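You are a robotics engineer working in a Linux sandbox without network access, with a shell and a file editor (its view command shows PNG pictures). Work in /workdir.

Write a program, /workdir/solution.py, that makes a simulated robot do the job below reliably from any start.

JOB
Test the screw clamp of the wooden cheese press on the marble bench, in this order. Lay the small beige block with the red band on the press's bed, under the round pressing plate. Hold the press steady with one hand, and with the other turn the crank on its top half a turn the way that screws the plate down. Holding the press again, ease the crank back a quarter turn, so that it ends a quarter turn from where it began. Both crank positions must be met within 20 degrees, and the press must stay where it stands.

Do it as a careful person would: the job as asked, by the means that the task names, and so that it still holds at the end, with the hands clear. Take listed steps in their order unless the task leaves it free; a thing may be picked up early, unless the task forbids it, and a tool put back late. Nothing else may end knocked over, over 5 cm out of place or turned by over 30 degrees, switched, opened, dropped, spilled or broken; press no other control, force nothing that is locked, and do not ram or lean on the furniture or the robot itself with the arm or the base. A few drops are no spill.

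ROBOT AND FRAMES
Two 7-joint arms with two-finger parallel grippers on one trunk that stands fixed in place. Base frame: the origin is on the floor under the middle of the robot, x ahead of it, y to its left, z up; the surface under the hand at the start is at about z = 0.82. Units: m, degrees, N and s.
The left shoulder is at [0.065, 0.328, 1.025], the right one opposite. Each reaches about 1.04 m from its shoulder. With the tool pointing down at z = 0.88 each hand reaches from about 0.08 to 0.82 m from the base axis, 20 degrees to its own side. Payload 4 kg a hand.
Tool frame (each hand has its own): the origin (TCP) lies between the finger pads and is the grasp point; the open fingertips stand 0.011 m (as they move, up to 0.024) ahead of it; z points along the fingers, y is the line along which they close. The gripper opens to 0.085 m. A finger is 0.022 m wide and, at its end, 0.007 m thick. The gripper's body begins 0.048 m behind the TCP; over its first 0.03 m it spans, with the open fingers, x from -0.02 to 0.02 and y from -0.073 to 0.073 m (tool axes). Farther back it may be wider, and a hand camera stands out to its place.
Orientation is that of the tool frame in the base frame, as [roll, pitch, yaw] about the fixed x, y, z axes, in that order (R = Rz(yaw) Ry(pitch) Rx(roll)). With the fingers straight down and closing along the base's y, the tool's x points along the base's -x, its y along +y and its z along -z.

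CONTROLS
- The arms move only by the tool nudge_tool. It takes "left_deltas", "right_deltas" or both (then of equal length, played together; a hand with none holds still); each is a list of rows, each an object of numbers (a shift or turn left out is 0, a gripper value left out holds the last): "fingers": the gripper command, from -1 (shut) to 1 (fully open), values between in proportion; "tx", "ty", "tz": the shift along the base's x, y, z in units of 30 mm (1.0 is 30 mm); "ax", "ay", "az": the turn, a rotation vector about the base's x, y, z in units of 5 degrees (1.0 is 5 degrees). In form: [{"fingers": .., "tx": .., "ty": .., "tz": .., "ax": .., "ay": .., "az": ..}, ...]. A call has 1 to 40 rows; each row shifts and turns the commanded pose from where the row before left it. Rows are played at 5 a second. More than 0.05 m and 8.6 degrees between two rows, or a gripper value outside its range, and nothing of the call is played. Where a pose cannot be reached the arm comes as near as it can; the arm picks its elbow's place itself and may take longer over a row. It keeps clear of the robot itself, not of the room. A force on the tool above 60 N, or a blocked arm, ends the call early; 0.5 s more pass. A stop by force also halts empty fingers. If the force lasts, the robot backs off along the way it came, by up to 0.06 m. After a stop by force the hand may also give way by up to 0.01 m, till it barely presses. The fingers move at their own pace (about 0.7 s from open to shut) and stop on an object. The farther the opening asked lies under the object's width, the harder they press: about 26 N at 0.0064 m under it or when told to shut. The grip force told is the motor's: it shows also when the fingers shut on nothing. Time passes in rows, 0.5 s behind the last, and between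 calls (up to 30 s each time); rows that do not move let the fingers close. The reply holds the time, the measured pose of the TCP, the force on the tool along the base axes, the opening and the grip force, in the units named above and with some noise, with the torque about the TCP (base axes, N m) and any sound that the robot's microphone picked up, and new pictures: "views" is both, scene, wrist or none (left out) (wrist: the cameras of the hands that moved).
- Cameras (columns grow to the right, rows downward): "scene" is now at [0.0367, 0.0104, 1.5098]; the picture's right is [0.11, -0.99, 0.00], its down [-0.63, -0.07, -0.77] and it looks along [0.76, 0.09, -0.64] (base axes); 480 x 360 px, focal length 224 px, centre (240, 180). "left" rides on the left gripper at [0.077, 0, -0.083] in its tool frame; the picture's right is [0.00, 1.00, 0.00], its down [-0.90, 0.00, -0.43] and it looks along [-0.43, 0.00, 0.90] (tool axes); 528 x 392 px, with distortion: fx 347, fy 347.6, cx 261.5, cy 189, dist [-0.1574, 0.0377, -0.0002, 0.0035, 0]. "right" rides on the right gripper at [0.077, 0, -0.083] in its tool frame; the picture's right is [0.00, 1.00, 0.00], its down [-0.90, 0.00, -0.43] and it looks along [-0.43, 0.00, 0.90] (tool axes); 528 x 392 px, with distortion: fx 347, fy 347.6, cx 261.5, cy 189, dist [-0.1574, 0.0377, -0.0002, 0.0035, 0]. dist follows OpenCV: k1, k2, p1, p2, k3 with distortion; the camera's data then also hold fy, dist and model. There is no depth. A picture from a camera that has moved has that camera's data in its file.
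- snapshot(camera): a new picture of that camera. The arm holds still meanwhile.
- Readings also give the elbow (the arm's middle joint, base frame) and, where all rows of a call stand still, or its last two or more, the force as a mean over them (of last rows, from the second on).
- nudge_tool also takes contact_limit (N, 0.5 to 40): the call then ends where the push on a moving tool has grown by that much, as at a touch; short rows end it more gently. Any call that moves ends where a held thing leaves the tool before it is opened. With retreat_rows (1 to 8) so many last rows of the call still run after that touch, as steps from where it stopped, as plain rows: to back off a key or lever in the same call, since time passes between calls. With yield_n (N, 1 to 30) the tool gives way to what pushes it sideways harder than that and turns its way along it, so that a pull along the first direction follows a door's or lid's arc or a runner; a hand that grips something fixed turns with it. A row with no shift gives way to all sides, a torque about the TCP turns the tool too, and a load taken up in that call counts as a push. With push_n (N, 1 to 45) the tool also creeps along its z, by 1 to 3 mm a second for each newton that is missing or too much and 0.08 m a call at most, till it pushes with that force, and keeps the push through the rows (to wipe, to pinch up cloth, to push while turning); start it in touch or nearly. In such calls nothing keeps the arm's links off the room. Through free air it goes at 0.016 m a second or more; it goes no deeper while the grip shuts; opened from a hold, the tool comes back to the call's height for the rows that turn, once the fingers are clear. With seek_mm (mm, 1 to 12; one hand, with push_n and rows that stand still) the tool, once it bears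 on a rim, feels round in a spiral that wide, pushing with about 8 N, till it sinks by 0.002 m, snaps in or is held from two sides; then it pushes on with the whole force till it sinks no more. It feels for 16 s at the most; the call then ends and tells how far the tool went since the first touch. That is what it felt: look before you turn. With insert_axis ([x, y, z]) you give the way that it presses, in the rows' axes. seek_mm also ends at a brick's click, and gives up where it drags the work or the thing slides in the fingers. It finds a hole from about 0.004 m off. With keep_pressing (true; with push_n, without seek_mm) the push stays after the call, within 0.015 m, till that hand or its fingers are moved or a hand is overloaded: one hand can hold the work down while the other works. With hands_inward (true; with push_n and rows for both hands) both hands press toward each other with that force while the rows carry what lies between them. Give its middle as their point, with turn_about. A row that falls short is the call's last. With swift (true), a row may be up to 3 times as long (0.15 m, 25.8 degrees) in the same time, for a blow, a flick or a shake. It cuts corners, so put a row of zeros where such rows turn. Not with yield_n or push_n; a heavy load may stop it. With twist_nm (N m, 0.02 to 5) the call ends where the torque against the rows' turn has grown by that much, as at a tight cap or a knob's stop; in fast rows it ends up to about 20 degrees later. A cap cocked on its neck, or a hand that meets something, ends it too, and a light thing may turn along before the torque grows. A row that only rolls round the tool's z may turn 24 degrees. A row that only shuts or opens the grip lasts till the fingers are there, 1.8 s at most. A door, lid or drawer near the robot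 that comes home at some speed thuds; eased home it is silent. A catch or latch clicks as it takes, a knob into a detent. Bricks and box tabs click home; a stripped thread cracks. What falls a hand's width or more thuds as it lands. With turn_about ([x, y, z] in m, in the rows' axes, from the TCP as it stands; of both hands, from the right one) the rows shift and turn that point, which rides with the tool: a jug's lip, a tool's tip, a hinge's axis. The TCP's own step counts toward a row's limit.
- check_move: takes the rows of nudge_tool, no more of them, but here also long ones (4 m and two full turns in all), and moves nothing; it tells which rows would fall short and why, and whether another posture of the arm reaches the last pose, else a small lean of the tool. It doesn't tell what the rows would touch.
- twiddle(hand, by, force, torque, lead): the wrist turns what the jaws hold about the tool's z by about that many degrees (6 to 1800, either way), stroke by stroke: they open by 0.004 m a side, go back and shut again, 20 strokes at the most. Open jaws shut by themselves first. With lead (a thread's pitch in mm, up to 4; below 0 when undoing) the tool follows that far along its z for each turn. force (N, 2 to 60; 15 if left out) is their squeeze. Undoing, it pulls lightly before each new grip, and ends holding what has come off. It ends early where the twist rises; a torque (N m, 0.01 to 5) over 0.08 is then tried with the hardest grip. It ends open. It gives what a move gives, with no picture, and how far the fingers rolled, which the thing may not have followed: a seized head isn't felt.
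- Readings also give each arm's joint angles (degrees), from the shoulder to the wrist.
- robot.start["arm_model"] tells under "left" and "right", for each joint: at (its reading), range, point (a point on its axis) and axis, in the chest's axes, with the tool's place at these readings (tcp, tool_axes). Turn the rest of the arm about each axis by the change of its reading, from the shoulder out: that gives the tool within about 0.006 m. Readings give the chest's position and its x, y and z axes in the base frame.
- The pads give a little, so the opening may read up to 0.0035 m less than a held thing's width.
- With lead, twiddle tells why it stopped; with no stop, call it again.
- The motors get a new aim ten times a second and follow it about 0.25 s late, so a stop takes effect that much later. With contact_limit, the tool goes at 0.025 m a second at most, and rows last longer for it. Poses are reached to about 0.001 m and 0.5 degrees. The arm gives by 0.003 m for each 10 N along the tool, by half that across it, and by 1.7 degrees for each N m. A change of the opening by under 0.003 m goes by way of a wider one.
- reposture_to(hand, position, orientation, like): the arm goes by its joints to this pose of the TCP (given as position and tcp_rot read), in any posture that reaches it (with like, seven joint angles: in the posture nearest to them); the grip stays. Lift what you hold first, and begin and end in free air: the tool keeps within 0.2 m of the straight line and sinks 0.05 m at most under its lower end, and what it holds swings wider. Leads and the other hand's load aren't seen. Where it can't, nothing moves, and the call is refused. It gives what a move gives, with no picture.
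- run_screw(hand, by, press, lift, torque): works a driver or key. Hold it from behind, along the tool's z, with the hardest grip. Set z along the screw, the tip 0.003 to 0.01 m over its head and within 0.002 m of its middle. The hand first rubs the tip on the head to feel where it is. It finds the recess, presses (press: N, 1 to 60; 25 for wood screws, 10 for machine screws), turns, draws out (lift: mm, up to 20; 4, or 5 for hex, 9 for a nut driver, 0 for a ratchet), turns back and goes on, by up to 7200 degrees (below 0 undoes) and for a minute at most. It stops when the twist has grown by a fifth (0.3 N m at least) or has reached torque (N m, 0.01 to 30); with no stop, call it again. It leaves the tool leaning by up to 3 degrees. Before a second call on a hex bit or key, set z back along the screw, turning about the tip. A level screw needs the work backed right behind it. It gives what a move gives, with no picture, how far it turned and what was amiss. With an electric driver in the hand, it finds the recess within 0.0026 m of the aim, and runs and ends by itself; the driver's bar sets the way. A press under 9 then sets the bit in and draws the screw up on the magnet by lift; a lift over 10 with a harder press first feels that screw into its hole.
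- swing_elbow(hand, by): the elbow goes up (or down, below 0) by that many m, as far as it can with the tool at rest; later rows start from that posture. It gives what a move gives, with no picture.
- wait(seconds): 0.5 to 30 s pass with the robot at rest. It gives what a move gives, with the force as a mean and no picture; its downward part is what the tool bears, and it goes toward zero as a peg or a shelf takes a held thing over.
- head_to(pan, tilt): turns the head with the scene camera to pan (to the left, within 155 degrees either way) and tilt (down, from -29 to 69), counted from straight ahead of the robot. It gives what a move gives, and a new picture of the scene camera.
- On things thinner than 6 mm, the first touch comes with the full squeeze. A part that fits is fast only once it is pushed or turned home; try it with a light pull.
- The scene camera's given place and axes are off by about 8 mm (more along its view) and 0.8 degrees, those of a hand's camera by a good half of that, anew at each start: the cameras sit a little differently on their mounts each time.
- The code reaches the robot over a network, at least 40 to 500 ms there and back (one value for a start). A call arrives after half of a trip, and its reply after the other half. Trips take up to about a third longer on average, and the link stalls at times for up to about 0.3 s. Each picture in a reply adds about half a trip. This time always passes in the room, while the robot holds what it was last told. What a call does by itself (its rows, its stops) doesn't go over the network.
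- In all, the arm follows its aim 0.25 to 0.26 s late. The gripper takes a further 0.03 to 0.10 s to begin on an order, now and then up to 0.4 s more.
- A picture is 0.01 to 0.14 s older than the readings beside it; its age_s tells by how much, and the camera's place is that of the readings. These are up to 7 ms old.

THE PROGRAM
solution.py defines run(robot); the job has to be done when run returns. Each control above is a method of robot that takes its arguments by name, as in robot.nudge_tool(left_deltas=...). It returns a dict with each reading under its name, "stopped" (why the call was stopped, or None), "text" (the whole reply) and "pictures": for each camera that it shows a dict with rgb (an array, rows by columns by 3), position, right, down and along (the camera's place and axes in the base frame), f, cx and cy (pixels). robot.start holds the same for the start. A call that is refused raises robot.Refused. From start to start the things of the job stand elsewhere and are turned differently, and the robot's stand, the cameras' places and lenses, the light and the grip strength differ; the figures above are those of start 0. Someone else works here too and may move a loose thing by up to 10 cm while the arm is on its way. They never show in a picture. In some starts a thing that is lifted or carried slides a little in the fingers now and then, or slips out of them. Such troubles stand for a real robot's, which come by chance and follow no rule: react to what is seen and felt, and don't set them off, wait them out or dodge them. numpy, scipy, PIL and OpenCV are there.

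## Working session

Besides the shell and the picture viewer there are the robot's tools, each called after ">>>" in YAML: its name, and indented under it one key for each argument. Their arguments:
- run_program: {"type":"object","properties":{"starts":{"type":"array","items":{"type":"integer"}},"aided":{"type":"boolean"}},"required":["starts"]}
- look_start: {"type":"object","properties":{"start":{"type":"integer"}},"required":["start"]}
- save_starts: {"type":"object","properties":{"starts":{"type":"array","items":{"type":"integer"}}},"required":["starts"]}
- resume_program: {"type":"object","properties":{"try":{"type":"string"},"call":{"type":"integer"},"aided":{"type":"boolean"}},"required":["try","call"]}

Start 0 reads:
clock: 0.0
left_position: [0.3734, 0.3356, 1.1295]
left_tcp_rot: [-180.0, 0.0, 180.0]
left_contact_force: [-0.2, -0.2, 0.1]
left_torque: [0.01, 0.02, 0.02]
left_gripper_width: 0.0853
left_finger_force: 0.1
left_joint angles: [109.1, -33.3, 66.5, 92.8, 30.8, 100.3, 139.4]
left_elbow: [0.1444, 0.541, 1.38]
right_position: [0.3741, -0.3356, 1.1292]
right_tcp_rot: [180.0, 0.1, -180.0]
right_contact_force: [-0.8, 0.2, 0.3]
right_torque: [0.02, -0.02, -0.03]
right_gripper_width: 0.085
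right_finger_force: 0.1
right_joint angles: [104.3, -27.7, 70.1, 92.9, 26.1, 96.5, 146.7]
right_elbow: [0.116, -0.5114, 1.4007]
chest position: [0.0001, 0.0, 1.0248]
chest axes: [[1.0, 0.0, 0.0], [0.0, 1.0, 0.0], [0.0, 0.0, 1.0]]
head pan, tilt: [6.4, 39.7]
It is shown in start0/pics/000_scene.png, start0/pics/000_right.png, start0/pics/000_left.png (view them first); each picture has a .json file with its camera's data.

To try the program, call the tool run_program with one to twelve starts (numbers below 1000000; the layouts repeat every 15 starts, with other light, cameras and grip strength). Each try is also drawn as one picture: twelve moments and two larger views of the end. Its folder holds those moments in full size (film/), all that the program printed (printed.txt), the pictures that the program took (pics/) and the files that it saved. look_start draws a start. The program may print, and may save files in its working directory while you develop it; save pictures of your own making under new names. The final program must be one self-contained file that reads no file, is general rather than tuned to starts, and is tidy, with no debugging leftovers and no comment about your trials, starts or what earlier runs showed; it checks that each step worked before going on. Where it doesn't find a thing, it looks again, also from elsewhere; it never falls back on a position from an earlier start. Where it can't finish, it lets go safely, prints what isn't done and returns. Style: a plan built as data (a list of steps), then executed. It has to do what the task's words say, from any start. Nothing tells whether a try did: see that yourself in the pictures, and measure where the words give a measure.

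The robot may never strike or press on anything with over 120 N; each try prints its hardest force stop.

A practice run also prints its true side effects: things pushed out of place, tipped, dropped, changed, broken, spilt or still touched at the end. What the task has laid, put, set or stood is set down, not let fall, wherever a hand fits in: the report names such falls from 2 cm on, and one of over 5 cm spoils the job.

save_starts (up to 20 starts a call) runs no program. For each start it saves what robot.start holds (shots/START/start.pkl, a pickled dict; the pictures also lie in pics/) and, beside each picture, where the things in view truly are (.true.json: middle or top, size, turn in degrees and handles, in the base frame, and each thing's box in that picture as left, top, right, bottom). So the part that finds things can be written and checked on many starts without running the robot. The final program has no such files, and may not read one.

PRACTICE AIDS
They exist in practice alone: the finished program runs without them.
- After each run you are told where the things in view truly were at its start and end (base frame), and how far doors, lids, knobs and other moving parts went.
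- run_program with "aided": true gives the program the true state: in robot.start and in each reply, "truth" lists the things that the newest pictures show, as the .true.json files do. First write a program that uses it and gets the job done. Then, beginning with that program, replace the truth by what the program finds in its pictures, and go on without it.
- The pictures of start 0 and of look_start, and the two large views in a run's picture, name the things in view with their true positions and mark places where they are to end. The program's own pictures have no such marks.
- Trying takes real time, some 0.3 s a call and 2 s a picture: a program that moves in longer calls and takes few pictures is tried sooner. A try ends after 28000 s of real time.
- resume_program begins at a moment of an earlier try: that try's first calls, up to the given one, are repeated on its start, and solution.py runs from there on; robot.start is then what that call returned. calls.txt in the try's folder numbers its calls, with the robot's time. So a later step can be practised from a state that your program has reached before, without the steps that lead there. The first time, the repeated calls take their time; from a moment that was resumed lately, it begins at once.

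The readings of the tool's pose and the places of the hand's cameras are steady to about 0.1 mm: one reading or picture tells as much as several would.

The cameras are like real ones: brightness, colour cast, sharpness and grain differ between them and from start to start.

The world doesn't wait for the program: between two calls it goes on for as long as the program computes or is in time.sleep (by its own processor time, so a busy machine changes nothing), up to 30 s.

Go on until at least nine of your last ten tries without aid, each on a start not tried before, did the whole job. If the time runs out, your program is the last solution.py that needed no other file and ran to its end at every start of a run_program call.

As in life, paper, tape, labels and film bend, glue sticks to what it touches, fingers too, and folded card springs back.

```bash
cd /workdir; ls -laR . | head -50; cat start0/pics/*.json; nproc; python3 -V
```

```text
.:
total 16
drwxr-xr-x  4 agent agent 4096 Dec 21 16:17 .
drwxr-xr-x 22 root  root  4096 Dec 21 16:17 ..
drwxr-xr-x  2 agent agent 4096 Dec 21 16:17 pics
drwxr-xr-x  3 agent agent 4096 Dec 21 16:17 start0

./pics:
total 8
drwxr-xr-x 2 agent agent 4096 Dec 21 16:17 .
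drwxr-xr-x 4 agent agent 4096 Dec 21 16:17 ..

./start0:
total 12
drwxr-xr-x 3 agent agent 4096 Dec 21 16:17 .
drwxr-xr-x 4 agent agent 4096 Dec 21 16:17 ..
drwxr-xr-x 2 agent agent 4096 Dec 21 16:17 pics

./start0/pics:
total 800
drwxr-xr-x 2 agent agent   4096 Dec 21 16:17 .
drwxr-xr-x 3 agent agent   4096 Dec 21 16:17 ..
-rw-r--r-- 1 agent agent    275 Jan  1  1970 000_left.json
-rw-r--r-- 1 agent agent 255637 Jan  1  1970 000_left.png
-rw-r--r-- 1 agent agent    277 Jan  1  1970 000_right.json
-rw-r--r-- 1 agent agent 263061 Jan  1  1970 000_right.png
-rw-r--r-- 1 agent agent    198 Jan  1  1970 000_scene.json
-rw-r--r-- 1 agent agent 271564 Jan  1  1970 000_scene.png
{"position": [0.2963, 0.3347, 1.212], "right": [-0.0019, 1.0, -0.0022], "down": [0.9025, 0.0027, 0.4308], "along": [0.4308, -0.0012, -0.9025], "f": 347.0, "cx": 261.5, "cy": 189.0, "fy": 347.6, "dist": [-0.1574, 0.0377, -0.0002, 0.0035, 0], "model": "radial", "age_s": 0.021}{"position": [0.2962, -0.3352, 1.2118], "right": [-0.0009, 1.0, -0.0019], "down": [0.9021, 0.0016, 0.4316], "along": [0.4316, -0.0013, -0.9021], "f": 347.0, "cx": 261.5, "cy": 189.0, "fy": 347.6, "dist": [-0.1574, 0.0377, -0.0002, 0.0035, 0], "model": "radial", "age_s": 0.045}{"position": [0.0367, 0.0104, 1.5098], "right": [0.1116, -0.9938, 0.0], "down": [-0.6348, -0.0713, -0.7694], "along": [0.7646, 0.0858, -0.6388], "f": 224.5, "cx": 240.0, "cy": 180.0, "age_s": 0.048}2
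Python 3.13.15
```

View /workdir/start0/pics/000_scene.png

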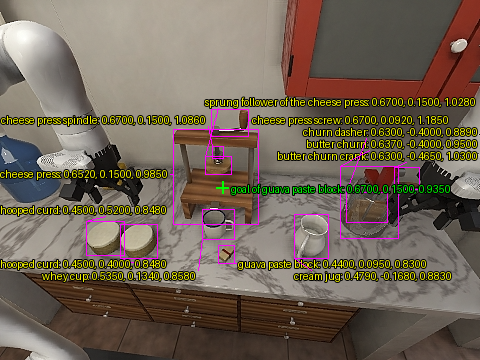

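View /workdir/start0/pics/000_right.png

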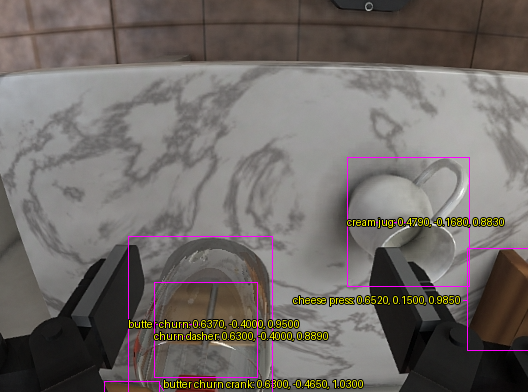

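View /workdir/start0/pics/000_left.png

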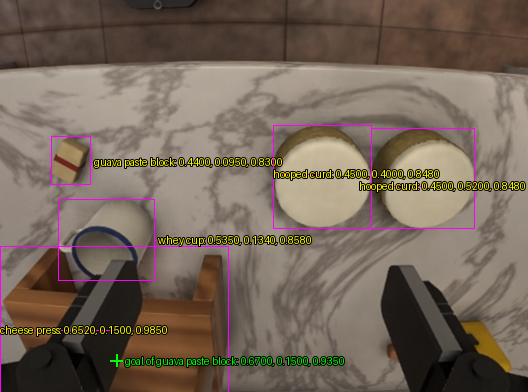

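>>> save_starts:
  starts: [0,1,2,3,4,5,6,7,8,9,10,11,12,13,14,15,16,17,18,19]

```text
shots/0: start.pkl, pics/000_scene.true.json, pics/000_right.true.json, pics/000_left.true.json
shots/1: start.pkl, pics/000_scene.true.json, pics/000_right.true.json, pics/000_left.true.json
shots/2: start.pkl, pics/000_scene.true.json, pics/000_right.true.json, pics/000_left.true.json
shots/3: start.pkl, pics/000_scene.true.json, pics/000_right.true.json, pics/000_left.true.json
shots/4: start.pkl, pics/000_scene.true.json, pics/000_right.true.json, pics/000_left.true.json
shots/5: start.pkl, pics/000_scene.true.json, pics/000_right.true.json, pics/000_left.true.json
shots/6: start.pkl, pics/000_scene.true.json, pics/000_right.true.json, pics/000_left.true.json
shots/7: start.pkl, pics/000_scene.true.json, pics/000_right.true.json, pics/000_left.true.json
shots/8: start.pkl, pics/000_scene.true.json, pics/000_right.true.json, pics/000_left.true.json
shots/9: start.pkl, pics/000_scene.true.json, pics/000_right.true.json, pics/000_left.true.json
shots/10: start.pkl, pics/000_scene.true.json, pics/000_right.true.json, pics/000_left.true.json
shots/11: start.pkl, pics/000_scene.true.json, pics/000_right.true.json, pics/000_left.true.json
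shots/12: start.pkl, pics/000_scene.true.json, pics/000_right.true.json, pics/000_left.true.json
shots/13: start.pkl, pics/000_scene.true.json, pics/000_right.true.json, pics/000_left.true.json
shots/14: start.pkl, pics/000_scene.true.json, pics/000_right.true.json, pics/000_left.true.json
shots/15: start.pkl, pics/000_scene.true.json, pics/000_right.true.json, pics/000_left.true.json
shots/16: start.pkl, pics/000_scene.true.json, pics/000_right.true.json, pics/000_left.true.json
shots/17: start.pkl, pics/000_scene.true.json, pics/000_right.true.json, pics/000_left.true.json
shots/18: start.pkl, pics/000_scene.true.json, pics/000_right.true.json, pics/000_left.true.json
shots/19: start.pkl, pics/000_scene.true.json, pics/000_right.true.json, pics/000_left.true.json
```

```bash
cd /workdir; ls -R shots/0; cat shots/0/pics/000_scene.true.json; echo; python3 -c "
import pickle
d=pickle.load(open('shots/0/start.pkl','rb'))
for k,v in d.items():
    if k=='pictures':
        for c,p in v.items(): print(c,{a:(b if a!='rgb' else b.shape) for a,b in p.items()})
    else: print(k,repr(v))
"; pip list 2>/dev/null
```

```text
shots/0:
pics
start.pkl

shots/0/pics:
000_left.json
000_left.png
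000_left.true.json
000_right.json
000_right.png
000_right.true.json
000_scene.json
000_scene.png
000_scene.true.json
{"time_s": 0.0, "things": [{"name": "guava paste block", "centre": [0.44, 0.095, 0.83], "size": [0.05, 0.032, 0.02], "yaw": -31.0, "tilt": 0, "foot_top_z": [0.82, 0.84], "box": [218, 245, 234, 263]}, {"name": "cheese press bed", "top": [0.67, 0.15, 0.935], "size": [0.1, 0.1], "yaw": -90.0}, {"name": "cheese press", "centre": [0.652, 0.15, 0.985], "size": [0.27, 0.215, 0.33], "yaw": -90.0, "tilt": 0, "foot_top_z": [0.82, 1.15], "box": [173, 129, 258, 224]}, {"name": "cheese press screw", "centre": [0.67, 0.092, 1.185], "handles": [[0.67, 0.06, 1.206]], "moves": "turns", "axis": [0.0, 0.0, -1.0], "pivot": [0.67, 0.15, 1.151], "now": 0.0, "shut_open": [0.0, 360.0], "box": [211, 109, 248, 136]}, {"name": "hooped curd", "centre": [0.45, 0.4, 0.848], "size": [0.104, 0.104, 0.056], "yaw": 90.0, "tilt": 0, "foot_top_z": [0.82, 0.876], "box": [120, 224, 157, 258]}, {"name": "butter churn crank", "centre": [0.63, -0.465, 1.03], "handles": [[0.63, -0.482, 1.015]], "moves": "turns", "axis": [0.0, 1.0, 0.0], "pivot": [0.63, -0.421, 1.07], "now": -0.0, "shut_open": [0.0, 360.0], "box": [394, 167, 419, 189]}, {"name": "cream jug", "centre": [0.479, -0.168, 0.883], "size": [0.149, 0.1, 0.126], "yaw": 150.0, "tilt": 0, "foot_top_z": [0.82, 0.945], "handles": [[0.42, -0.134, 0.9]], "box": [294, 214, 328, 258]}, {"name": "butter churn", "centre": [0.637, -0.4, 0.95], "size": [0.156, 0.17, 0.26], "yaw": -90.0, "tilt": 0, "foot_top_z": [0.82, 1.08], "box": [340, 166, 398, 238]}, {"name": "hooped curd", "centre": [0.45, 0.52, 0.848], "size": [0.104, 0.104, 0.056], "yaw": 90.0, "tilt": 0, "foot_top_z": [0.82, 0.876], "box": [86, 221, 124, 255]}, {"name": "cheese press spindle",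 "centre": [0.67, 0.15, 1.086], "moves": "slides", "axis": [0.0, 0.0, -1.0], "now": 0.0, "shut_open": [0.0, 0.048], "box": [212, 146, 223, 158]}, {"name": "churn dasher", "centre": [0.63, -0.4, 0.889], "moves": "turns", "axis": [0.0, 0.0, 1.0], "pivot": [0.63, -0.4, 0.82], "now": -0.0, "shut_open": [0.0, 360.0], "box": [346, 192, 387, 222]}, {"name": "sprung follower of the cheese press", "centre": [0.67, 0.15, 1.028], "moves": "slides", "axis": [0.0, 0.0, 1.0], "now": -0.0, "shut_open": [0.0, 0.02], "box": [205, 156, 231, 174]}, {"name": "whey cup", "centre": [0.535, 0.134, 0.858], "size": [0.111, 0.078, 0.075], "yaw": -90.0, "tilt": 0, "foot_top_z": [0.82, 0.895], "handles": [[0.535, 0.084, 0.863]], "box": [202, 209, 234, 239]}]}
stopped None
text 'clock: 0.0\nleft_position: [0.3734, 0.3356, 1.1295]\nleft_tcp_rot: [-180.0, 0.0, 180.0]\nleft_contact_force: [-0.2, -0.2, 0.1]\nleft_torque: [0.01, 0.02, 0.02]\nleft_gripper_width: 0.0853\nleft_finger_force: 0.1\nleft_joint angles: [109.1, -33.3, 66.5, 92.8, 30.8, 100.3, 139.4]\nleft_elbow: [0.1444, 0.541, 1.38]\nright_position: [0.3741, -0.3356, 1.1292]\nright_tcp_rot: [180.0, 0.1, -180.0]\nright_contact_force: [-0.8, 0.2, 0.3]\nright_torque: [0.02, -0.02, -0.03]\nright_gripper_width: 0.085\nright_finger_force: 0.1\nright_joint angles: [104.3, -27.7, 70.1, 92.9, 26.1, 96.5, 146.7]\nright_elbow: [0.116, -0.5114, 1.4007]\nchest position: [0.0001, 0.0, 1.0248]\nchest axes: [[1.0, 0.0, 0.0], [0.0, 1.0, 0.0], [0.0, 0.0, 1.0]]\nhead pan, tilt: [6.4, 39.7]'
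clock 0.0
left_position [0.3734, 0.3356, 1.1295]
left_tcp_rot [-180.0, 0.0, 180.0]
left_contact_force [-0.2, -0.2, 0.1]
left_torque [0.01, 0.02, 0.02]
left_gripper_width 0.0853
left_finger_force 0.1
left_joint angles [109.1, -33.3, 66.5, 92.8, 30.8, 100.3, 139.4]
left_elbow [0.1444, 0.541, 1.38]
right_position [0.3741, -0.3356, 1.1292]
right_tcp_rot [180.0, 0.1, -180.0]
right_contact_force [-0.8, 0.2, 0.3]
right_torque [0.02, -0.02, -0.03]
right_gripper_width 0.085
right_finger_force 0.1
right_joint angles [104.3, -27.7, 70.1, 92.9, 26.1, 96.5, 146.7]
right_elbow [0.116, -0.5114, 1.4007]
chest position [0.0001, 0.0, 1.0248]
chest axes [[1.0, 0.0, 0.0], [0.0, 1.0, 0.0], [0.0, 0.0, 1.0]]
head pan, tilt [6.4, 39.7]
scene {'position': array([0.0367, 0.0104, 1.5098]), 'right': array([ 0.1116, -0.9938,  0.    ]), 'down': array([-0.6348, -0.0713, -0.7694]), 'along': array([ 0.7646,  0.0858, -0.6388]), 'f': 224.5, 'cx': 240.0, 'cy': 180.0, 'age_s': 0.048, 'rgb': (360, 480, 3)}
right {'position': array([ 0.2962, -0.3352,  1.2118]), 'right': array([-9.0e-04,  1.0e+00, -1.9e-03]), 'down': array([0.9021, 0.0016, 0.4316]), 'along': array([ 0.4316, -0.0013, -0.9021]), 'f': 347.0, 'cx': 261.5, 'cy': 189.0, 'fy': 347.6, 'dist': array([-0.1574,  0.0377, -0.0002,  0.0035,  0.    ]), 'model': 'radial', 'age_s': 0.045, 'rgb': (392, 528, 3)}
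left {'position': array([0.2963, 0.3347, 1.212 ]), 'right': array([-0.0019,  1.    , -0.0022]), 'down': array([0.9025, 0.0027, 0.4308]), 'along': array([ 0.4308, -0.0012, -0.9025]), 'f': 347.0, 'cx': 261.5, 'cy': 189.0, 'fy': 347.6, 'dist': array([-0.1574,  0.0377, -0.0002,  0.0035,  0.    ]), 'model': 'radial', 'age_s': 0.021, 'rgb': (392, 528, 3)}
arm_model {'left': {'at': [109.12, -33.33, 66.46, 92.81, 30.79, 100.25, 139.39], 'range': [[-175.0, 175.0], [-126.0, 126.0], [-175.0, 175.0], [2.0, 145.0], [-175.0, 175.0], [-117.0, 117.0], [-175.0, 175.0]], 'point': [[0.06, 0.33, -0.1284], [0.0651, 0.3282, 0.0], [0.109, 0.4354, 0.1758], [0.1428, 0.5408, 0.3548], [0.2946, 0.4036, 0.3951], [0.3736, 0.3356, 0.414], [0.3735, 0.3355, 0.2465]], 'axis': [[0.0, 0.0, -1.0], [0.9448, -0.3276, 0.0], [0.18, 0.5192, 0.8355], [0.6282, 0.5929, -0.5038], [0.7472, -0.6403, 0.1782], [0.6507, 0.7593, -0.0001], [0.0001, -0.0001, -1.0]], 'slides': [False, False, False, False, False, False, False], 'tcp': [0.3735, 0.3354, 0.1045], 'tool_axes': [[-1.0, -0.0001, -0.0001], [-0.0001, 1.0, -0.0001], [0.0001, -0.0001, -1.0]]}, 'right': {'at': [104.27, -27.67, 70.13, 92.86, 26.1, 96.47, 146.67], 'range': [[-175.0, 175.0], [-126.0, 126.0], [-175.0, 175.0], [2.0, 145.0], [-175.0, 175.0], [-117.0, 117.0], [-175.0, 175.0]], 'point': [[0.06, -0.33, -0.1284], [0.0652, -0.3287, 0.0], [0.0955, -0.4218, 0.1863], [0.1161, -0.5119, 0.3754], [0.2858, -0.3936, 0.4019], [0.3737, -0.3357, 0.4139], [0.3738, -0.3355, 0.2464]], 'axis': [[0.0, 0.0, 1.0], [-0.9691, -0.2465, 0.0], [-0.1145, 0.4501, -0.8856], [-0.5348, 0.7234, 0.4368], [-0.8305, -0.5454, -0.1135], [-0.5489, 0.8359, -0.0004], [-0.0009, -0.0001, 1.0]], 'slides': [False, False, False, False, False, False, False], 'tcp': [0.3739, -0.3355, 0.1044], 'tool_axes': [[-1.0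, 0.0007, -0.0009], [0.0007, 1.0, 0.0001], [0.0009, 0.0001, -1.0]]}}
```

```bash
cd /workdir; mkdir -p tmp; python3 -c "
import cv2,numpy as np
ims=[cv2.imread(f'shots/{i}/pics/000_scene.png') for i in range(20)]
rows=[np.hstack(ims[i:i+4]) for i in range(0,16,4)]
cv2.imwrite('tmp/m.png',np.vstack(rows))
"
```

```text
(no output)
```

View /workdir/tmp/m.png

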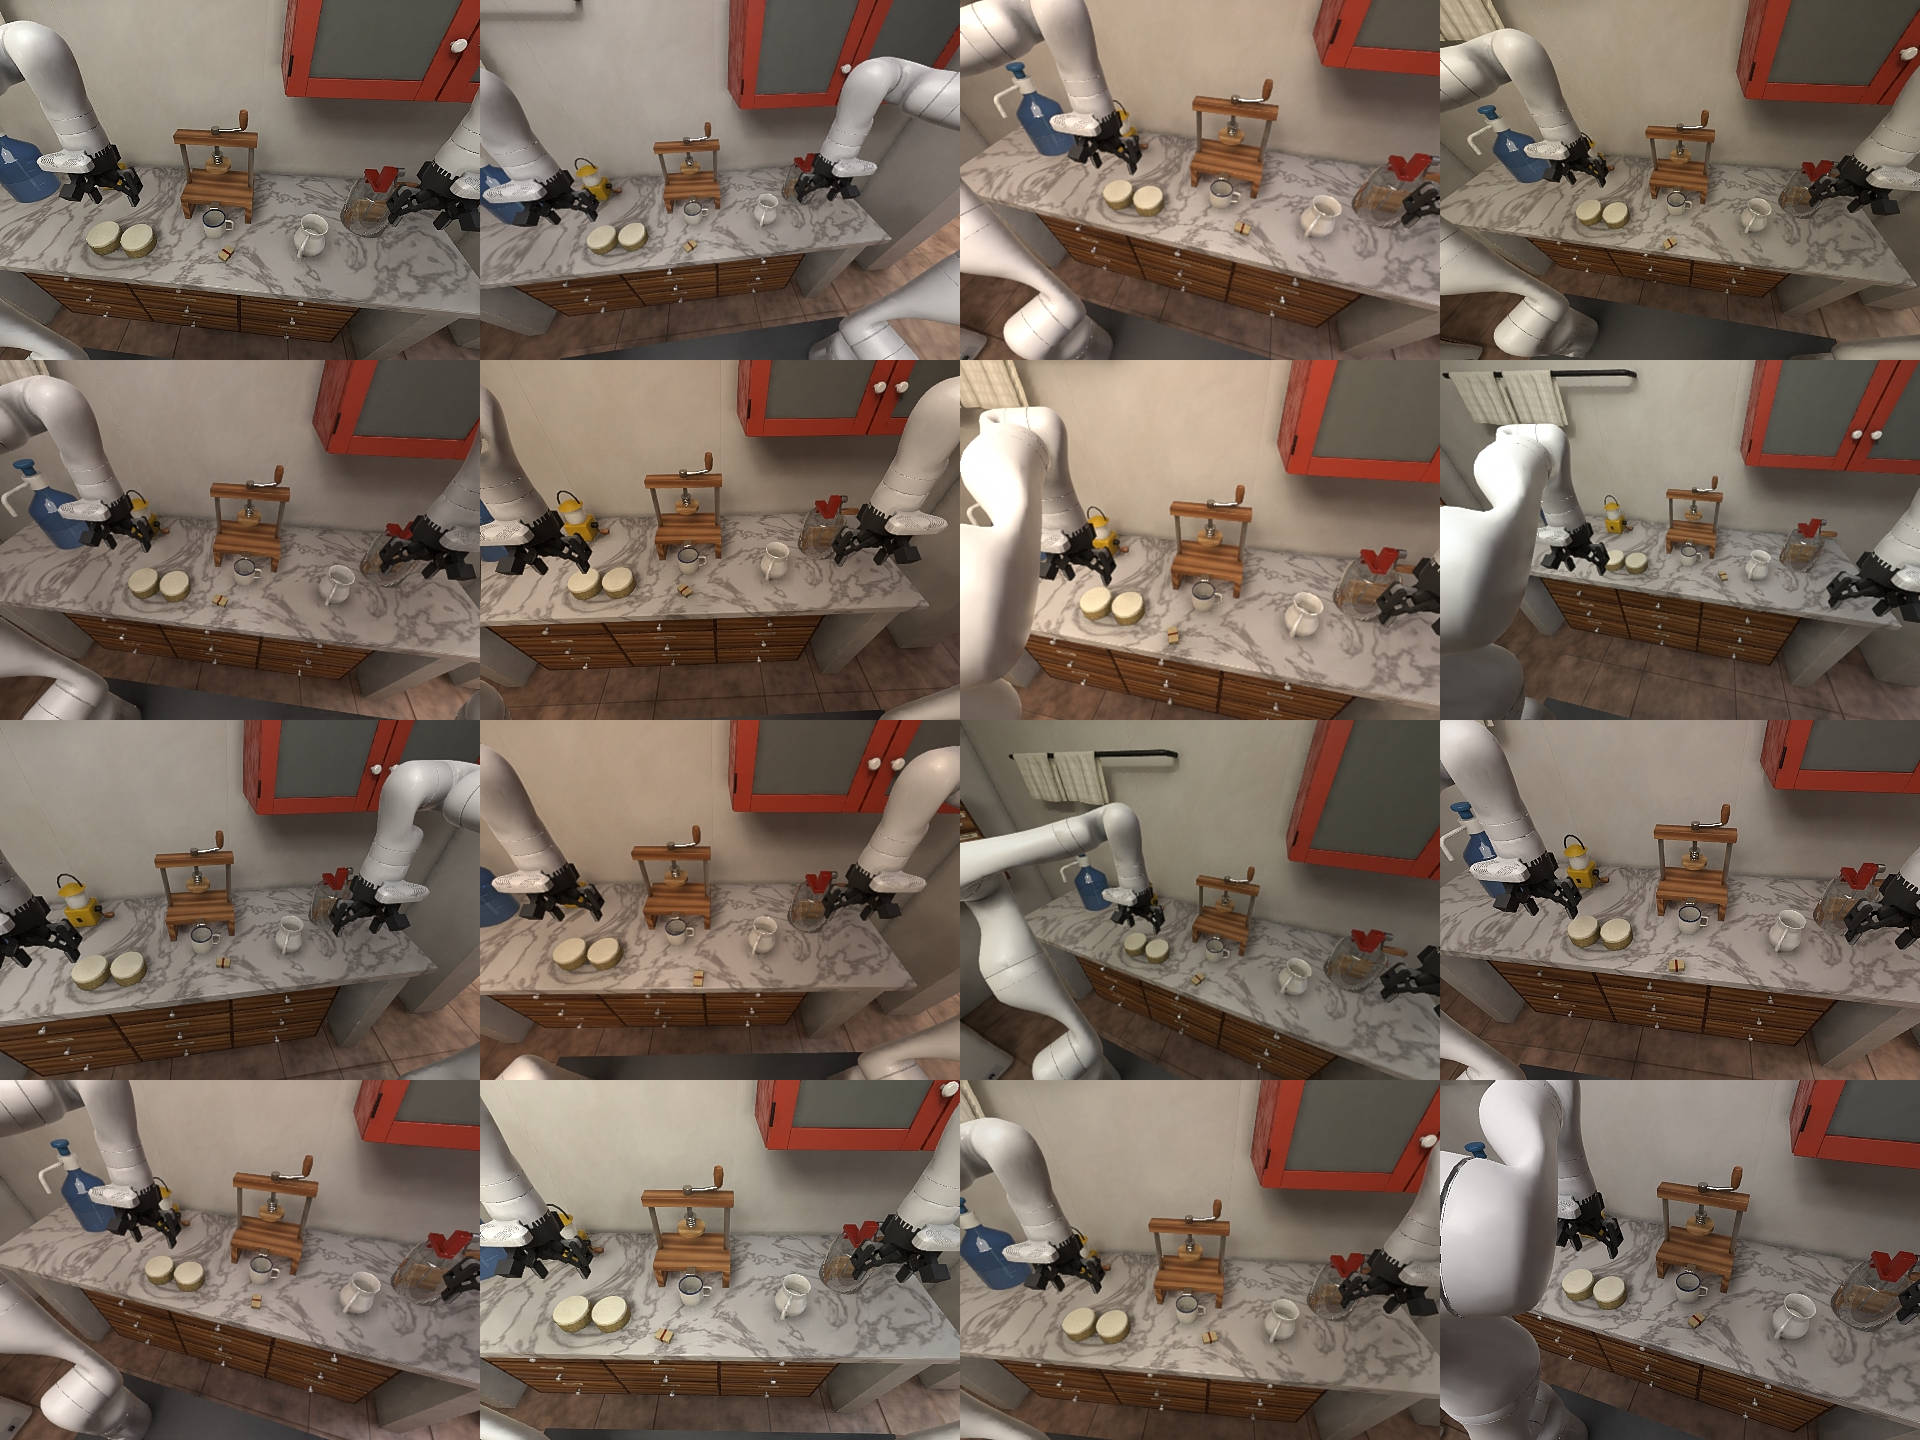

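```bash
cd /workdir; python3 -c "
import json,pickle,numpy as np
for i in range(20):
    T=json.load(open(f'shots/{i}/pics/000_scene.true.json'))['things']
    d=pickle.load(open(f'shots/{i}/start.pkl','rb'))
    g=lambda n:[t for t in T if t['name']==n]
    b=g('guava paste block')[0];p=g('cheese press')[0];s=g('cheese press screw')[0];c=g('whey cup')[0];bed=g('cheese press bed')[0]
    ch=g('butter churn')
    print(i,'blk',b['centre'],b['yaw'],b['size'],'bed',bed['top'],p['yaw'],'h',s['handles'],s['now'],'cup',c['centre'],c['yaw'],'churn',ch[0]['centre'] if ch else None)
    print('    ',d['left_position'],d['left_tcp_rot'],d['right_position'],d['right_tcp_rot'],d['chest position'],d['head pan, tilt'],d['pictures']['scene']['f'],d['pictures']['scene']['position'],d['pictures']['left']['f'],d['left_joint angles'],d['right_joint angles'])
"; python3 -c "
import importlib
for m in ['numpy','scipy','cv2','PIL','matplotlib','mujoco','sklearn','torch']:
    try: print(m,importlib.import_module(m).__version__)
    except Exception as e: print(m,'no')
"
```

```text
0 blk [0.44, 0.095, 0.83] -31.0 [0.05, 0.032, 0.02] bed [0.67, 0.15, 0.935] -90.0 h [[0.67, 0.06, 1.206]] 0.0 cup [0.535, 0.134, 0.858] -90.0 churn [0.637, -0.4, 0.95]
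     [0.3734, 0.3356, 1.1295] [-180.0, 0.0, 180.0] [0.3741, -0.3356, 1.1292] [180.0, 0.1, -180.0] [0.0001, 0.0, 1.0248] [6.4, 39.7] 224.5 [0.0367 0.0104 1.5098] 347.0 [109.1, -33.3, 66.5, 92.8, 30.8, 100.3, 139.4] [104.3, -27.7, 70.1, 92.9, 26.1, 96.5, 146.7]
numpy 2.3.5
scipy 1.16.1
cv2 4.12.0
PIL 12.3.0
matplotlib no
mujoco 3.10.0
sklearn no
torch noTraceback (most recent call last):
  File "<string>", line 7, in <module>
    b=g('guava paste block')[0];p=g('cheese press')[0];s=g('cheese press screw')[0];c=g('whey cup')[0];bed=g('cheese press bed')[0]
                                                                                      ~~~~~~~~~~~~~^^^
IndexError: list index out of range
```

>>> look_start:
  start: 7

```text
clock: 0.0
left_position: [0.3739, 0.3354, 1.1294]
left_tcp_rot: [-180.0, 0.1, 180.0]
left_contact_force: [0.8, -0.2, -0.2]
left_torque: [0.01, 0.01, 0.01]
left_gripper_width: 0.0853
left_finger_force: 0.1
left_joint angles: [-108.3, -19.1, -78.9, 89.8, -18.8, 93.7, -151.3]
left_elbow: [0.0963, 0.1905, 1.421]
right_position: [0.3737, -0.3355, 1.1294]
right_tcp_rot: [-180.0, 0.0, -180.0]
right_contact_force: [0.1, 0.7, -0.1]
right_torque: [0.01, -0.01, 0.0]
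right_gripper_width: 0.0853
right_finger_force: 0.1
right_joint angles: [104.6, -28.0, 69.9, 92.9, 26.4, 96.7, 146.2]
right_elbow: [0.118, -0.5114, 1.3986]
chest position: [0.0001, -0.0, 1.0248]
chest axes: [[1.0, 0.0, 0.0], [0.0, 1.0, 0.0], [0.0, 0.0, 1.0]]
head pan, tilt: [10.0, 36.6]
pictures: runs/002_start7/pics/000_scene.png, runs/002_start7/pics/000_right.png, runs/002_start7/pics/000_left.png
```

```bash
cd /workdir; cat > tmp/tab.py <<'E'
import json,pickle,numpy as np,sys
for i in map(int,sys.argv[1:]):
    T=[]
    for c in ['scene','left','right']: T+=json.load(open(f'shots/{i}/pics/000_{c}.true.json'))['things']
    d=pickle.load(open(f'shots/{i}/start.pkl','rb'))
    def g(n):
        r=[t for t in T if t['name']==n]
        return r[0] if r else {}
    b=g('guava paste block');p=g('cheese press');s=g('cheese press screw');c=g('whey cup');bed=g('cheese press bed')
    ch=g('butter churn')
    print(i,'blk',b.get('centre'),b.get('yaw'),b.get('size'),'press',p.get('centre'),p.get('yaw'),p.get('size'),'piv',s.get('pivot'),'h',s.get('handles'),s.get('now'),'cup',c.get('centre'),c.get('yaw'),'churn',ch.get('centre'))
    print('    ',d['left_position'],d['right_position'],d['chest position'],d['head pan, tilt'],d['pictures']['scene']['f'],d['pictures']['left']['f'],d['left_joint angles'],d['right_joint angles'])
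E
python3 tmp/tab.py $(seq 0 19)
```

```text
0 blk [0.44, 0.095, 0.83] -31.0 [0.05, 0.032, 0.02] press [0.652, 0.15, 0.985] -90.0 [0.27, 0.215, 0.33] piv [0.67, 0.15, 1.151] h [[0.67, 0.06, 1.206]] 0.0 cup [0.535, 0.134, 0.858] -90.0 churn [0.637, -0.4, 0.95]
     [0.3734, 0.3356, 1.1295] [0.3741, -0.3356, 1.1292] [0.0001, 0.0, 1.0248] [6.4, 39.7] 224.5 347.0 [109.1, -33.3, 66.5, 92.8, 30.8, 100.3, 139.4] [104.3, -27.7, 70.1, 92.9, 26.1, 96.5, 146.7]
1 blk [0.439, 0.065, 0.83] 126.0 [0.05, 0.032, 0.02] press [0.702, 0.05, 0.985] -90.0 [0.27, 0.215, 0.33] piv [0.72, 0.05, 1.151] h [[0.72, -0.04, 1.206]] 0.0 cup None None churn [0.687, -0.5, 0.95]
     [0.3739, 0.3355, 1.1293] [0.3736, -0.3354, 1.1292] [-0.0001, 0.0, 1.0248] [-6.3, 40.4] 178.9 347.0 [-70.1, 25.6, -102.1, 89.8, 25.2, 95.3, 149.3] [104.6, -28.0, 69.9, 92.9, 26.4, 96.7, 146.2]
2 blk [0.479, 0.004, 0.83] 81.0 [0.05, 0.032, 0.02] press [0.702, 0.1, 0.985] -90.0 [0.27, 0.215, 0.33] piv [0.72, 0.1, 1.151] h [[0.72, 0.01, 1.206]] 0.0 cup [0.585, 0.084, 0.858] -90.0 churn [0.687, -0.45, 0.95]
     [0.3734, 0.3352, 1.129] [0.3736, -0.3353, 1.1293] [-0.0003, -0.0001, 1.0248] [14.4, 45.0] 231.8 347.0 [113.2, -37.9, 63.3, 92.8, 34.4, 103.8, 133.5] [104.6, -28.0, 69.9, 92.9, 26.4, 96.7, 146.2]
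3 blk [0.363, 0.1, 0.83] -50.0 [0.05, 0.032, 0.02] press [0.652, 0.1, 0.985] -90.0 [0.27, 0.215, 0.33] piv [0.67, 0.1, 1.151] h [[0.67, 0.01, 1.206]] 0.0 cup [0.535, 0.084, 0.858] -90.0 churn [0.637, -0.45, 0.95]
     [0.3736, 0.3353, 1.1292] [0.3739, -0.3355, 1.1291] [-0.0001, -0.0, 1.0248] [8.1, 44.2] 180.0 347.0 [109.1, -33.3, 66.5, 92.8, 30.8, 100.3, 139.4] [104.3, -27.7, 70.1, 92.9, 26.1, 96.5, 146.7]
4 blk [0.42, 0.126, 0.83] 73.0 [0.05, 0.032, 0.02] press [0.652, 0.05, 0.985] -90.0 [0.27, 0.215, 0.33] piv [0.67, 0.05, 1.151] h [[0.67, -0.04, 1.206]] 0.0 cup [0.535, 0.034, 0.858] -90.0 churn [0.637, -0.5, 0.95]
     [0.3737, 0.3354, 1.1293] [0.3735, -0.3356, 1.1292] [-0.0, -0.0, 1.0248] [7.3, 43.5] 209.4 347.0 [106.0, -29.6, 68.9, 92.8, 27.8, 97.7, 144.1] [-107.8, -17.9, -80.0, 89.9, -17.7, 93.2, -152.7]
5 blk [0.518, 0.11, 0.83] -134.0 [0.05, 0.032, 0.02] press [0.752, 0.1, 0.985] -90.0 [0.27, 0.215, 0.33] piv [0.77, 0.1, 1.151] h [[0.77, 0.01, 1.206]] 0.0 cup None None churn [0.737, -0.45, 0.95]
     [0.3735, 0.3356, 1.1289] [0.3739, -0.3354, 1.129] [0.0, 0.0002, 1.0248] [-2.2, 42.3] 221.3 347.0 [-108.6, -19.6, -78.5, 89.9, -19.3, 94.0, -150.7] [104.3, -27.7, 70.1, 92.9, 26.1, 96.5, 146.7]
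6 blk [0.437, 0.173, 0.83] -157.0 [0.05, 0.032, 0.02] press [0.702, 0.1, 0.985] -90.0 [0.27, 0.215, 0.33] piv [0.72, 0.1, 1.151] h [[0.72, 0.01, 1.206]] 0.0 cup [0.585, 0.084, 0.858] -90.0 churn [0.687, -0.45, 0.95]
     [0.3735, 0.3354, 1.1292] [0.3736, -0.3353, 1.1292] [-0.0001, 0.0, 1.0247] [11.2, 36.5] 229.5 347.0 [-109.1, -20.6, -77.6, 89.9, -20.2, 94.5, -149.3] [104.6, -28.0, 69.9, 92.9, 26.4, 96.7, 146.2]
7 blk [0.708, -0.078, 0.83] -155.0 [0.05, 0.032, 0.02] press [0.902, 0.1, 0.985] -90.0 [0.27, 0.215, 0.33] piv [0.92, 0.1, 1.151] h [[0.92, 0.01, 1.206]] 0.0 cup None None churn None
     [0.3739, 0.3354, 1.1294] [0.3737, -0.3355, 1.1294] [0.0001, -0.0, 1.0248] [10.0, 36.6] 191.0 347.0 [-108.3, -19.1, -78.9, 89.8, -18.8, 93.7, -151.3] [104.6, -28.0, 69.9, 92.9, 26.4, 96.7, 146.2]
8 blk [0.544, -0.022, 0.83] -102.0 [0.05, 0.032, 0.02] press [0.752, 0.05, 0.985] -90.0 [0.27, 0.215, 0.33] piv [0.77, 0.05, 1.151] h [[0.77, -0.04, 1.206]] 0.0 cup None None churn None
     [0.3737, 0.3353, 1.1294] [0.3734, -0.3355, 1.1294] [-0.0001, -0.0001, 1.0248] [-7.0, 38.2] 225.3 347.0 [-108.5, -19.7, -78.4, 89.8, -19.4, 94.0, -150.5] [80.7, -7.4, 74.2, 92.9, 7.1, 89.1, 173.2]
9 blk [0.358, 0.056, 0.83] 177.0 [0.05, 0.032, 0.02] press [0.652, 0.15, 0.985] -90.0 [0.27, 0.215, 0.33] piv [0.67, 0.15, 1.151] h [[0.67, 0.06, 1.206]] 0.0 cup [0.535, 0.134, 0.858] -90.0 churn [0.637, -0.4, 0.95]
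     [0.374, 0.3354, 1.1292] [0.3734, -0.3354, 1.1292] [0.0001, -0.0, 1.0248] [-1.0, 42.6] 205.7 347.0 [-62.5, 36.8, -111.6, 89.9, 34.8, 102.8, 134.9] [104.6, -28.0, 69.9, 92.9, 26.4, 96.7, 146.2]
10 blk [0.443, 0.178, 0.83] -27.0 [0.05, 0.032, 0.02] press [0.702, 0.15, 0.985] -90.0 [0.27, 0.215, 0.33] piv [0.72, 0.15, 1.151] h [[0.72, 0.06, 1.206]] 0.0 cup [0.585, 0.134, 0.858] -90.0 churn [0.687, -0.4, 0.95]
     [0.3733, 0.3353, 1.129] [0.3735, -0.3354, 1.1294] [0.0001, -0.0, 1.0248] [19.9, 34.0] 181.3 347.0 [113.2, -37.9, 63.3, 92.8, 34.4, 103.8, 133.5] [104.6, -28.0, 69.9, 92.9, 26.4, 96.7, 146.2]
11 blk [0.459, 0.075, 0.83] -78.0 [0.05, 0.032, 0.02] press [0.752, 0.05, 0.985] -90.0 [0.27, 0.215, 0.33] piv [0.77, 0.05, 1.151] h [[0.77, -0.04, 1.206]] 0.0 cup None None churn None
     [0.3735, 0.3354, 1.1289] [0.3735, -0.3353, 1.1293] [0.0, -0.0, 1.0249] [7.1, 42.2] 238.9 347.0 [113.2, -37.9, 63.3, 92.8, 34.4, 103.8, 133.5] [104.6, -28.0, 69.9, 92.9, 26.4, 96.7, 146.2]
12 blk [0.468, 0.089, 0.83] -174.0 [0.05, 0.032, 0.02] press [0.702, 0.1, 0.985] -90.0 [0.27, 0.215, 0.33] piv [0.72, 0.1, 1.151] h [[0.72, 0.01, 1.206]] 0.0 cup [0.585, 0.084, 0.858] -90.0 churn [0.687, -0.45, 0.95]
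     [0.3736, 0.3353, 1.1293] [0.3735, -0.3356, 1.1293] [-0.0002, 0.0002, 1.025] [15.9, 45.4] 225.4 347.0 [106.0, -29.6, 68.9, 92.8, 27.8, 97.7, 144.1] [-107.8, -17.9, -80.0, 89.9, -17.7, 93.2, -152.7]
13 blk [0.386, 0.172, 0.83] 72.0 [0.05, 0.032, 0.02] press [0.652, 0.1, 0.985] -90.0 [0.27, 0.215, 0.33] piv [0.67, 0.1, 1.151] h [[0.67, 0.01, 1.206]] 0.0 cup [0.535, 0.084, 0.858] -90.0 churn [0.637, -0.45, 0.95]
     [0.3733, 0.3353, 1.129] [0.3737, -0.3354, 1.1292] [0.0, -0.0, 1.0248] [1.0, 45.1] 235.7 347.0 [113.2, -37.9, 63.3, 92.8, 34.4, 103.8, 133.5] [104.6, -28.0, 69.9, 92.9, 26.4, 96.7, 146.2]
14 blk [0.445, 0.011, 0.83] -71.0 [0.05, 0.032, 0.02] press [0.652, 0.1, 0.985] -90.0 [0.27, 0.215, 0.33] piv [0.67, 0.1, 1.151] h [[0.67, 0.01, 1.206]] 0.0 cup [0.535, 0.084, 0.858] -90.0 churn [0.637, -0.45, 0.95]
     [0.3737, 0.3355, 1.1291] [0.3733, -0.3353, 1.1292] [0.0002, 0.0001, 1.0247] [5.2, 39.8] 217.0 347.0 [106.0, -29.6, 68.9, 92.8, 27.8, 97.7, 144.1] [-107.8, -17.9, -80.0, 89.9, -17.7, 93.2, -152.7]
15 blk [0.44, 0.095, 0.83] -31.0 [0.05, 0.032, 0.02] press [0.652, 0.15, 0.985] -90.0 [0.27, 0.215, 0.33] piv [0.67, 0.15, 1.151] h [[0.67, 0.06, 1.206]] 0.0 cup [0.535, 0.134, 0.858] -90.0 churn [0.637, -0.4, 0.95]
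     [0.3735, 0.3355, 1.129] [0.3739, -0.3355, 1.1292] [-0.0001, 0.0, 1.0248] [16.4, 44.9] 241.9 347.0 [-108.6, -19.6, -78.5, 89.9, -19.3, 94.0, -150.7] [104.3, -27.7, 70.1, 92.9, 26.1, 96.5, 146.7]
16 blk [0.439, 0.065, 0.83] 126.0 [0.05, 0.032, 0.02] press [0.702, 0.05, 0.985] -90.0 [0.27, 0.215, 0.33] piv [0.72, 0.05, 1.151] h [[0.72, -0.04, 1.206]] 0.0 cup None None churn [0.687, -0.5, 0.95]
     [0.3739, 0.3352, 1.1293] [0.3736, -0.3356, 1.1294] [-0.0, 0.0002, 1.0249] [7.1, 44.2] 193.4 347.0 [-108.3, -19.1, -78.9, 89.8, -18.8, 93.7, -151.3] [104.6, -28.0, 69.9, 92.9, 26.4, 96.7, 146.2]
17 blk [0.479, 0.004, 0.83] 81.0 [0.05, 0.032, 0.02] press [0.702, 0.1, 0.985] -90.0 [0.27, 0.215, 0.33] piv [0.72, 0.1, 1.151] h [[0.72, 0.01, 1.206]] 0.0 cup [0.585, 0.084, 0.858] -90.0 churn [0.687, -0.45, 0.95]
     [0.3737, 0.3354, 1.1294] [0.3738, -0.3355, 1.1292] [-0.0001, -0.0002, 1.0252] [1.4, 43.9] 223.6 347.0 [-106.2, -13.5, -84.5, 89.8, -13.5, 91.4, -158.5] [104.3, -27.7, 70.1, 92.9, 26.1, 96.5, 146.7]
18 blk [0.363, 0.1, 0.83] -50.0 [0.05, 0.032, 0.02] press [0.652, 0.1, 0.985] -90.0 [0.27, 0.215, 0.33] piv [0.67, 0.1, 1.151] h [[0.67, 0.01, 1.206]] 0.0 cup [0.535, 0.084, 0.858] -90.0 churn [0.637, -0.45, 0.95]
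     [0.3734, 0.3354, 1.1292] [0.3738, -0.3357, 1.1294] [0.0001, -0.0002, 1.0248] [-5.4, 41.8] 197.2 347.0 [109.1, -33.3, 66.5, 92.8, 30.8, 100.3, 139.4] [104.3, -27.7, 70.1, 92.9, 26.1, 96.5, 146.7]
19 blk [0.42, 0.126, 0.83] 73.0 [0.05, 0.032, 0.02] press [0.652, 0.05, 0.985] -90.0 [0.27, 0.215, 0.33] piv [0.67, 0.05, 1.151] h [[0.67, -0.04, 1.206]] 0.0 cup [0.535, 0.034, 0.858] -90.0 churn [0.637, -0.5, 0.95]
     [0.3731, 0.3352, 1.129] [0.3737, -0.3353, 1.1292] [-0.0001, -0.0, 1.0247] [9.5, 40.8] 247.4 347.0 [113.2, -37.9, 63.3, 92.8, 34.4, 103.8, 133.5] [104.6, -28.0, 69.9, 92.9, 26.4, 96.7, 146.2]
```

View /workdir/runs/002_start7/pics/000_scene.png

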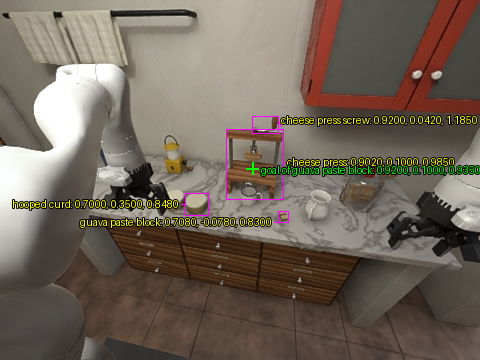

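```bash
cd /workdir; cat > tmp/kin.py <<'E'
import numpy as np, pickle
from scipy.spatial.transform import Rotation as Rot
class Arm:
    def __init__(s,m,chest):
        s.q0=np.radians(m['at']); s.lim=np.radians(m['range']); s.p=np.array(m['point'])+chest; s.a=np.array(m['axis']); s.a/=np.linalg.norm(s.a,axis=1)[:,None]
        s.tcp=np.array(m['tcp'])+chest; s.R0=np.array(m['tool_axes']).T
    def fk(s,q):
        R=np.eye(3);t=np.zeros(3);P=[];A=[]
        for i in range(7):
            P.append(R@s.p[i]+t);A.append(R@s.a[i])
            Ri=Rot.from_rotvec(s.a[i]*(q[i]-s.q0[i])).as_matrix()
            t=t+R@(s.p[i]-Ri@s.p[i]);R=R@Ri
        return R@s.tcp+t,R@s.R0,np.array(P),np.array(A)
    def ik(s,p,R,q,it=100):
        q=np.array(q,float)
        for _ in range(it):
            pc,Rc,P,A=s.fk(q)
            e=np.r_[p-pc,0.3*Rot.from_matrix(R@Rc.T).as_rotvec()]
            if np.linalg.norm(e)<2e-4: return q,True
            J=np.vstack([np.cross(A,pc-P).T,0.3*A.T])
            dq=J.T@np.linalg.solve(J@J.T+1e-4*np.eye(6),e)
            dq*=min(1,0.3/np.abs(dq).max())
            q=np.clip(q+dq,s.lim[:,0],s.lim[:,1])
        return q,False
def tool(az,dip,roll=0):
    a,d=np.radians([az,dip])
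    z=np.array([np.cos(a)*np.cos(d),np.sin(a)*np.cos(d),-np.sin(d)])
    x=np.array([np.cos(a)*np.sin(d),np.sin(a)*np.sin(d),np.cos(d)])
    return np.c_[x,np.cross(z,x),z]@Rot.from_euler('z',roll,degrees=True).as_matrix()
def load(i=0):
    d=pickle.load(open(f'/workdir/shots/{i}/start.pkl','rb'))
    return {h:Arm(d['arm_model'][h],np.array(d['chest position'])) for h in ['left','right']}
def sols(arm,p,R,n=40,seed=0):
    rng=np.random.default_rng(seed);out=[]
    for k in range(n):
        q,ok=arm.ik(np.array(p),R,rng.uniform(arm.lim[:,0],arm.lim[:,1])*0.8)
        if ok: out.append(q)
    return out
if __name__=='__main__':
    A=load(0);B=load(7)
    np.set_printoptions(precision=3,suppress=True,linewidth=200)
    for h in A:
        p,R,P,Ax=A[h].fk(B[h].q0);print(p,R,P[3])
        p,R,P,Ax=A[h].fk(np.zeros(7));print(p,R,P,Ax)
    for q in sols(A['left'],[0.45,0.15,1.1],tool(0,10),20): print(np.degrees(q).round(),A['left'].fk(q)[2][3])
E
python3 tmp/kin.py
```

```text
[0.374 0.335 1.129] [[-1.     0.001  0.001]
 [ 0.001  1.     0.   ]
 [-0.001  0.    -1.   ]] [0.095 0.19  1.42 ]
[0.06  0.329 2.069] [[-1.  0.  0.]
 [-0. -1.  0.]
 [ 0.  0.  1.]] [[0.06  0.33  0.896]
 [0.06  0.335 1.025]
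 [0.06  0.342 1.235]
 [0.06  0.335 1.446]
 [0.06  0.329 1.654]
 [0.06  0.329 1.76 ]
 [0.06  0.329 1.927]] [[ 0.  0. -1.]
 [ 0.  1.  0.]
 [-0. -0.  1.]
 [-0.  1.  0.]
 [-0. -0.  1.]
 [-0.  1.  0.]
 [ 0.  0.  1.]]
[ 0.374 -0.335  1.129] [[-1.  0.  0.]
 [ 0.  1.  0.]
 [-0.  0. -1.]] [ 0.118 -0.514  1.399]
[ 0.06  -0.329  2.069] [[-1.  0. -0.]
 [-0. -1. -0.]
 [-0. -0.  1.]] [[ 0.06  -0.33   0.896]
 [ 0.06  -0.335  1.025]
 [ 0.06  -0.342  1.235]
 [ 0.06  -0.335  1.446]
 [ 0.06  -0.329  1.654]
 [ 0.06  -0.329  1.76 ]
 [ 0.06  -0.329  1.927]] [[ 0.  0.  1.]
 [-0.  1.  0.]
 [ 0.  0. -1.]
 [-0.  1.  0.]
 [ 0.  0. -1.]
 [-0.  1.  0.]
 [ 0.  0. -1.]]
[  11.   22.  -66.  145.  107.   93. -150.] [0.213 0.309 1.417]
[-62. -64. -65. 145.  41. -30. -92.] [-0.125 -0.004  1.202]
[   6.   41.  -88.  145.  -74. -117.   36.] [0.33  0.315 1.348]
[ -70.  -79.  -53.  145.   62.  -47. -115.] [-0.086 -0.057  1.102]
[ -58.  -52.  -75.  145. -175.   24.  125.] [-0.125  0.051  1.28 ]
[-63. -66. -64. 145.  44. -32. -96.] [-0.122 -0.011  1.19 ]
```

```bash
cd /workdir; cat > solution.py <<'E'
import numpy as np, pickle
from scipy.spatial.transform import Rotation as Rot
class Arm:
    def __init__(s,m,chest):
        s.q0=np.radians(m['at']); s.lim=np.radians(m['range']); s.p=np.array(m['point'])+chest; s.a=np.array(m['axis']); s.a/=np.linalg.norm(s.a,axis=1)[:,None]
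        s.tcp=np.array(m['tcp'])+chest; s.R0=np.array(m['tool_axes']).T
def tool(az,dip,roll=0):
    a,d=np.radians([az,dip])
    z=np.array([np.cos(a)*np.cos(d),np.sin(a)*np.cos(d),-np.sin(d)])
    x=np.array([np.cos(a)*np.sin(d),np.sin(a)*np.sin(d),np.cos(d)])
    return np.c_[x,np.cross(z,x),z]@Rot.from_euler('z',roll,degrees=True).as_matrix()
def look(cam,tgt):
    d=np.array(tgt)-cam
    R=tool(np.degrees(np.arctan2(d[1],d[0])),np.degrees(np.arctan2(-d[2],np.hypot(*d[:2])))-25.5)
    return np.array(cam)-R@[0.077,0,-0.083],R
def run(robot):
    st={'r':robot.start}
    def show(r,h):
        print(r['stopped'],r[h+'_position'],r[h+'_tcp_rot'],r[h+'_joint angles'],r[h+'_elbow'],r[h+'_contact_force'])
    def rep(h,p,R,like=None):
        kw={'like':like} if like else {}
        try:
            r=robot.reposture_to(hand=h,position=[float(v) for v in p],orientation=[float(v) for v in Rot.from_matrix(R).as_euler('xyz',degrees=True)],**kw)
            st['r']=r;show(r,h);print(r['text'])
        except robot.Refused as e: print('refused',e)
    def go(h,p,R,views='wrist'):
        r=st['r'];p0=np.array(r[h+'_position']);R0=Rot.from_euler('xyz',r[h+'_tcp_rot'],degrees=True)
        w=np.degrees((Rot.from_matrix(R)*R0.inv()).as_rotvec());d=p-p0
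        n=int(max(1,np.linalg.norm(d)/0.03,np.linalg.norm(w)/7))+1
        row=dict(zip(['tx','ty','tz','ax','ay','az'],map(float,np.r_[d/0.03,w/5]/n)))
        r=robot.nudge_tool(**{h+'_deltas':[row]*n+[{}]},views=views);st['r']=r;show(r,h)
        return r
    P=np.array([0.92,0.1,0.0])
    rep('left',[0.5,0.33,1.2],tool(-20,45),[0,10,0,90,0,40,0])
    rep('right',[0.5,-0.3,1.2],tool(20,45),[0,10,0,90,0,40,0])
    r=robot.head_to(pan=5,tilt=30)
    for cam,t in [((-0.42,0.0,1.2),(0,0,1.0)),((-0.3,0.0,1.1),(0,0,1.0)),((-0.27,0.0,1.04),(0,0,0.97)),((-0.25,0.2,1.08),(0,0,0.99)),((-0.15,0.3,1.15),(0,0,1.0)),((-0.2,0.2,1.3),(0,0,1.12)),((-0.12,0.0,1.42),(0,0,1.12))]:
        r=go('left',*look(P+cam,P+t))
    print(r['text'])
    go('left',np.array([0.55,0.2,1.2]),tool(0,20))
    go('right',*look(np.array([0.48,-0.12,1.3]),[0.45,0.2,1.23]),views='both')
    go('right',*look(np.array([0.7,-0.1,1.36]),[0.48,0.2,1.25]),views='both')
E
```

```text
(no output)
```

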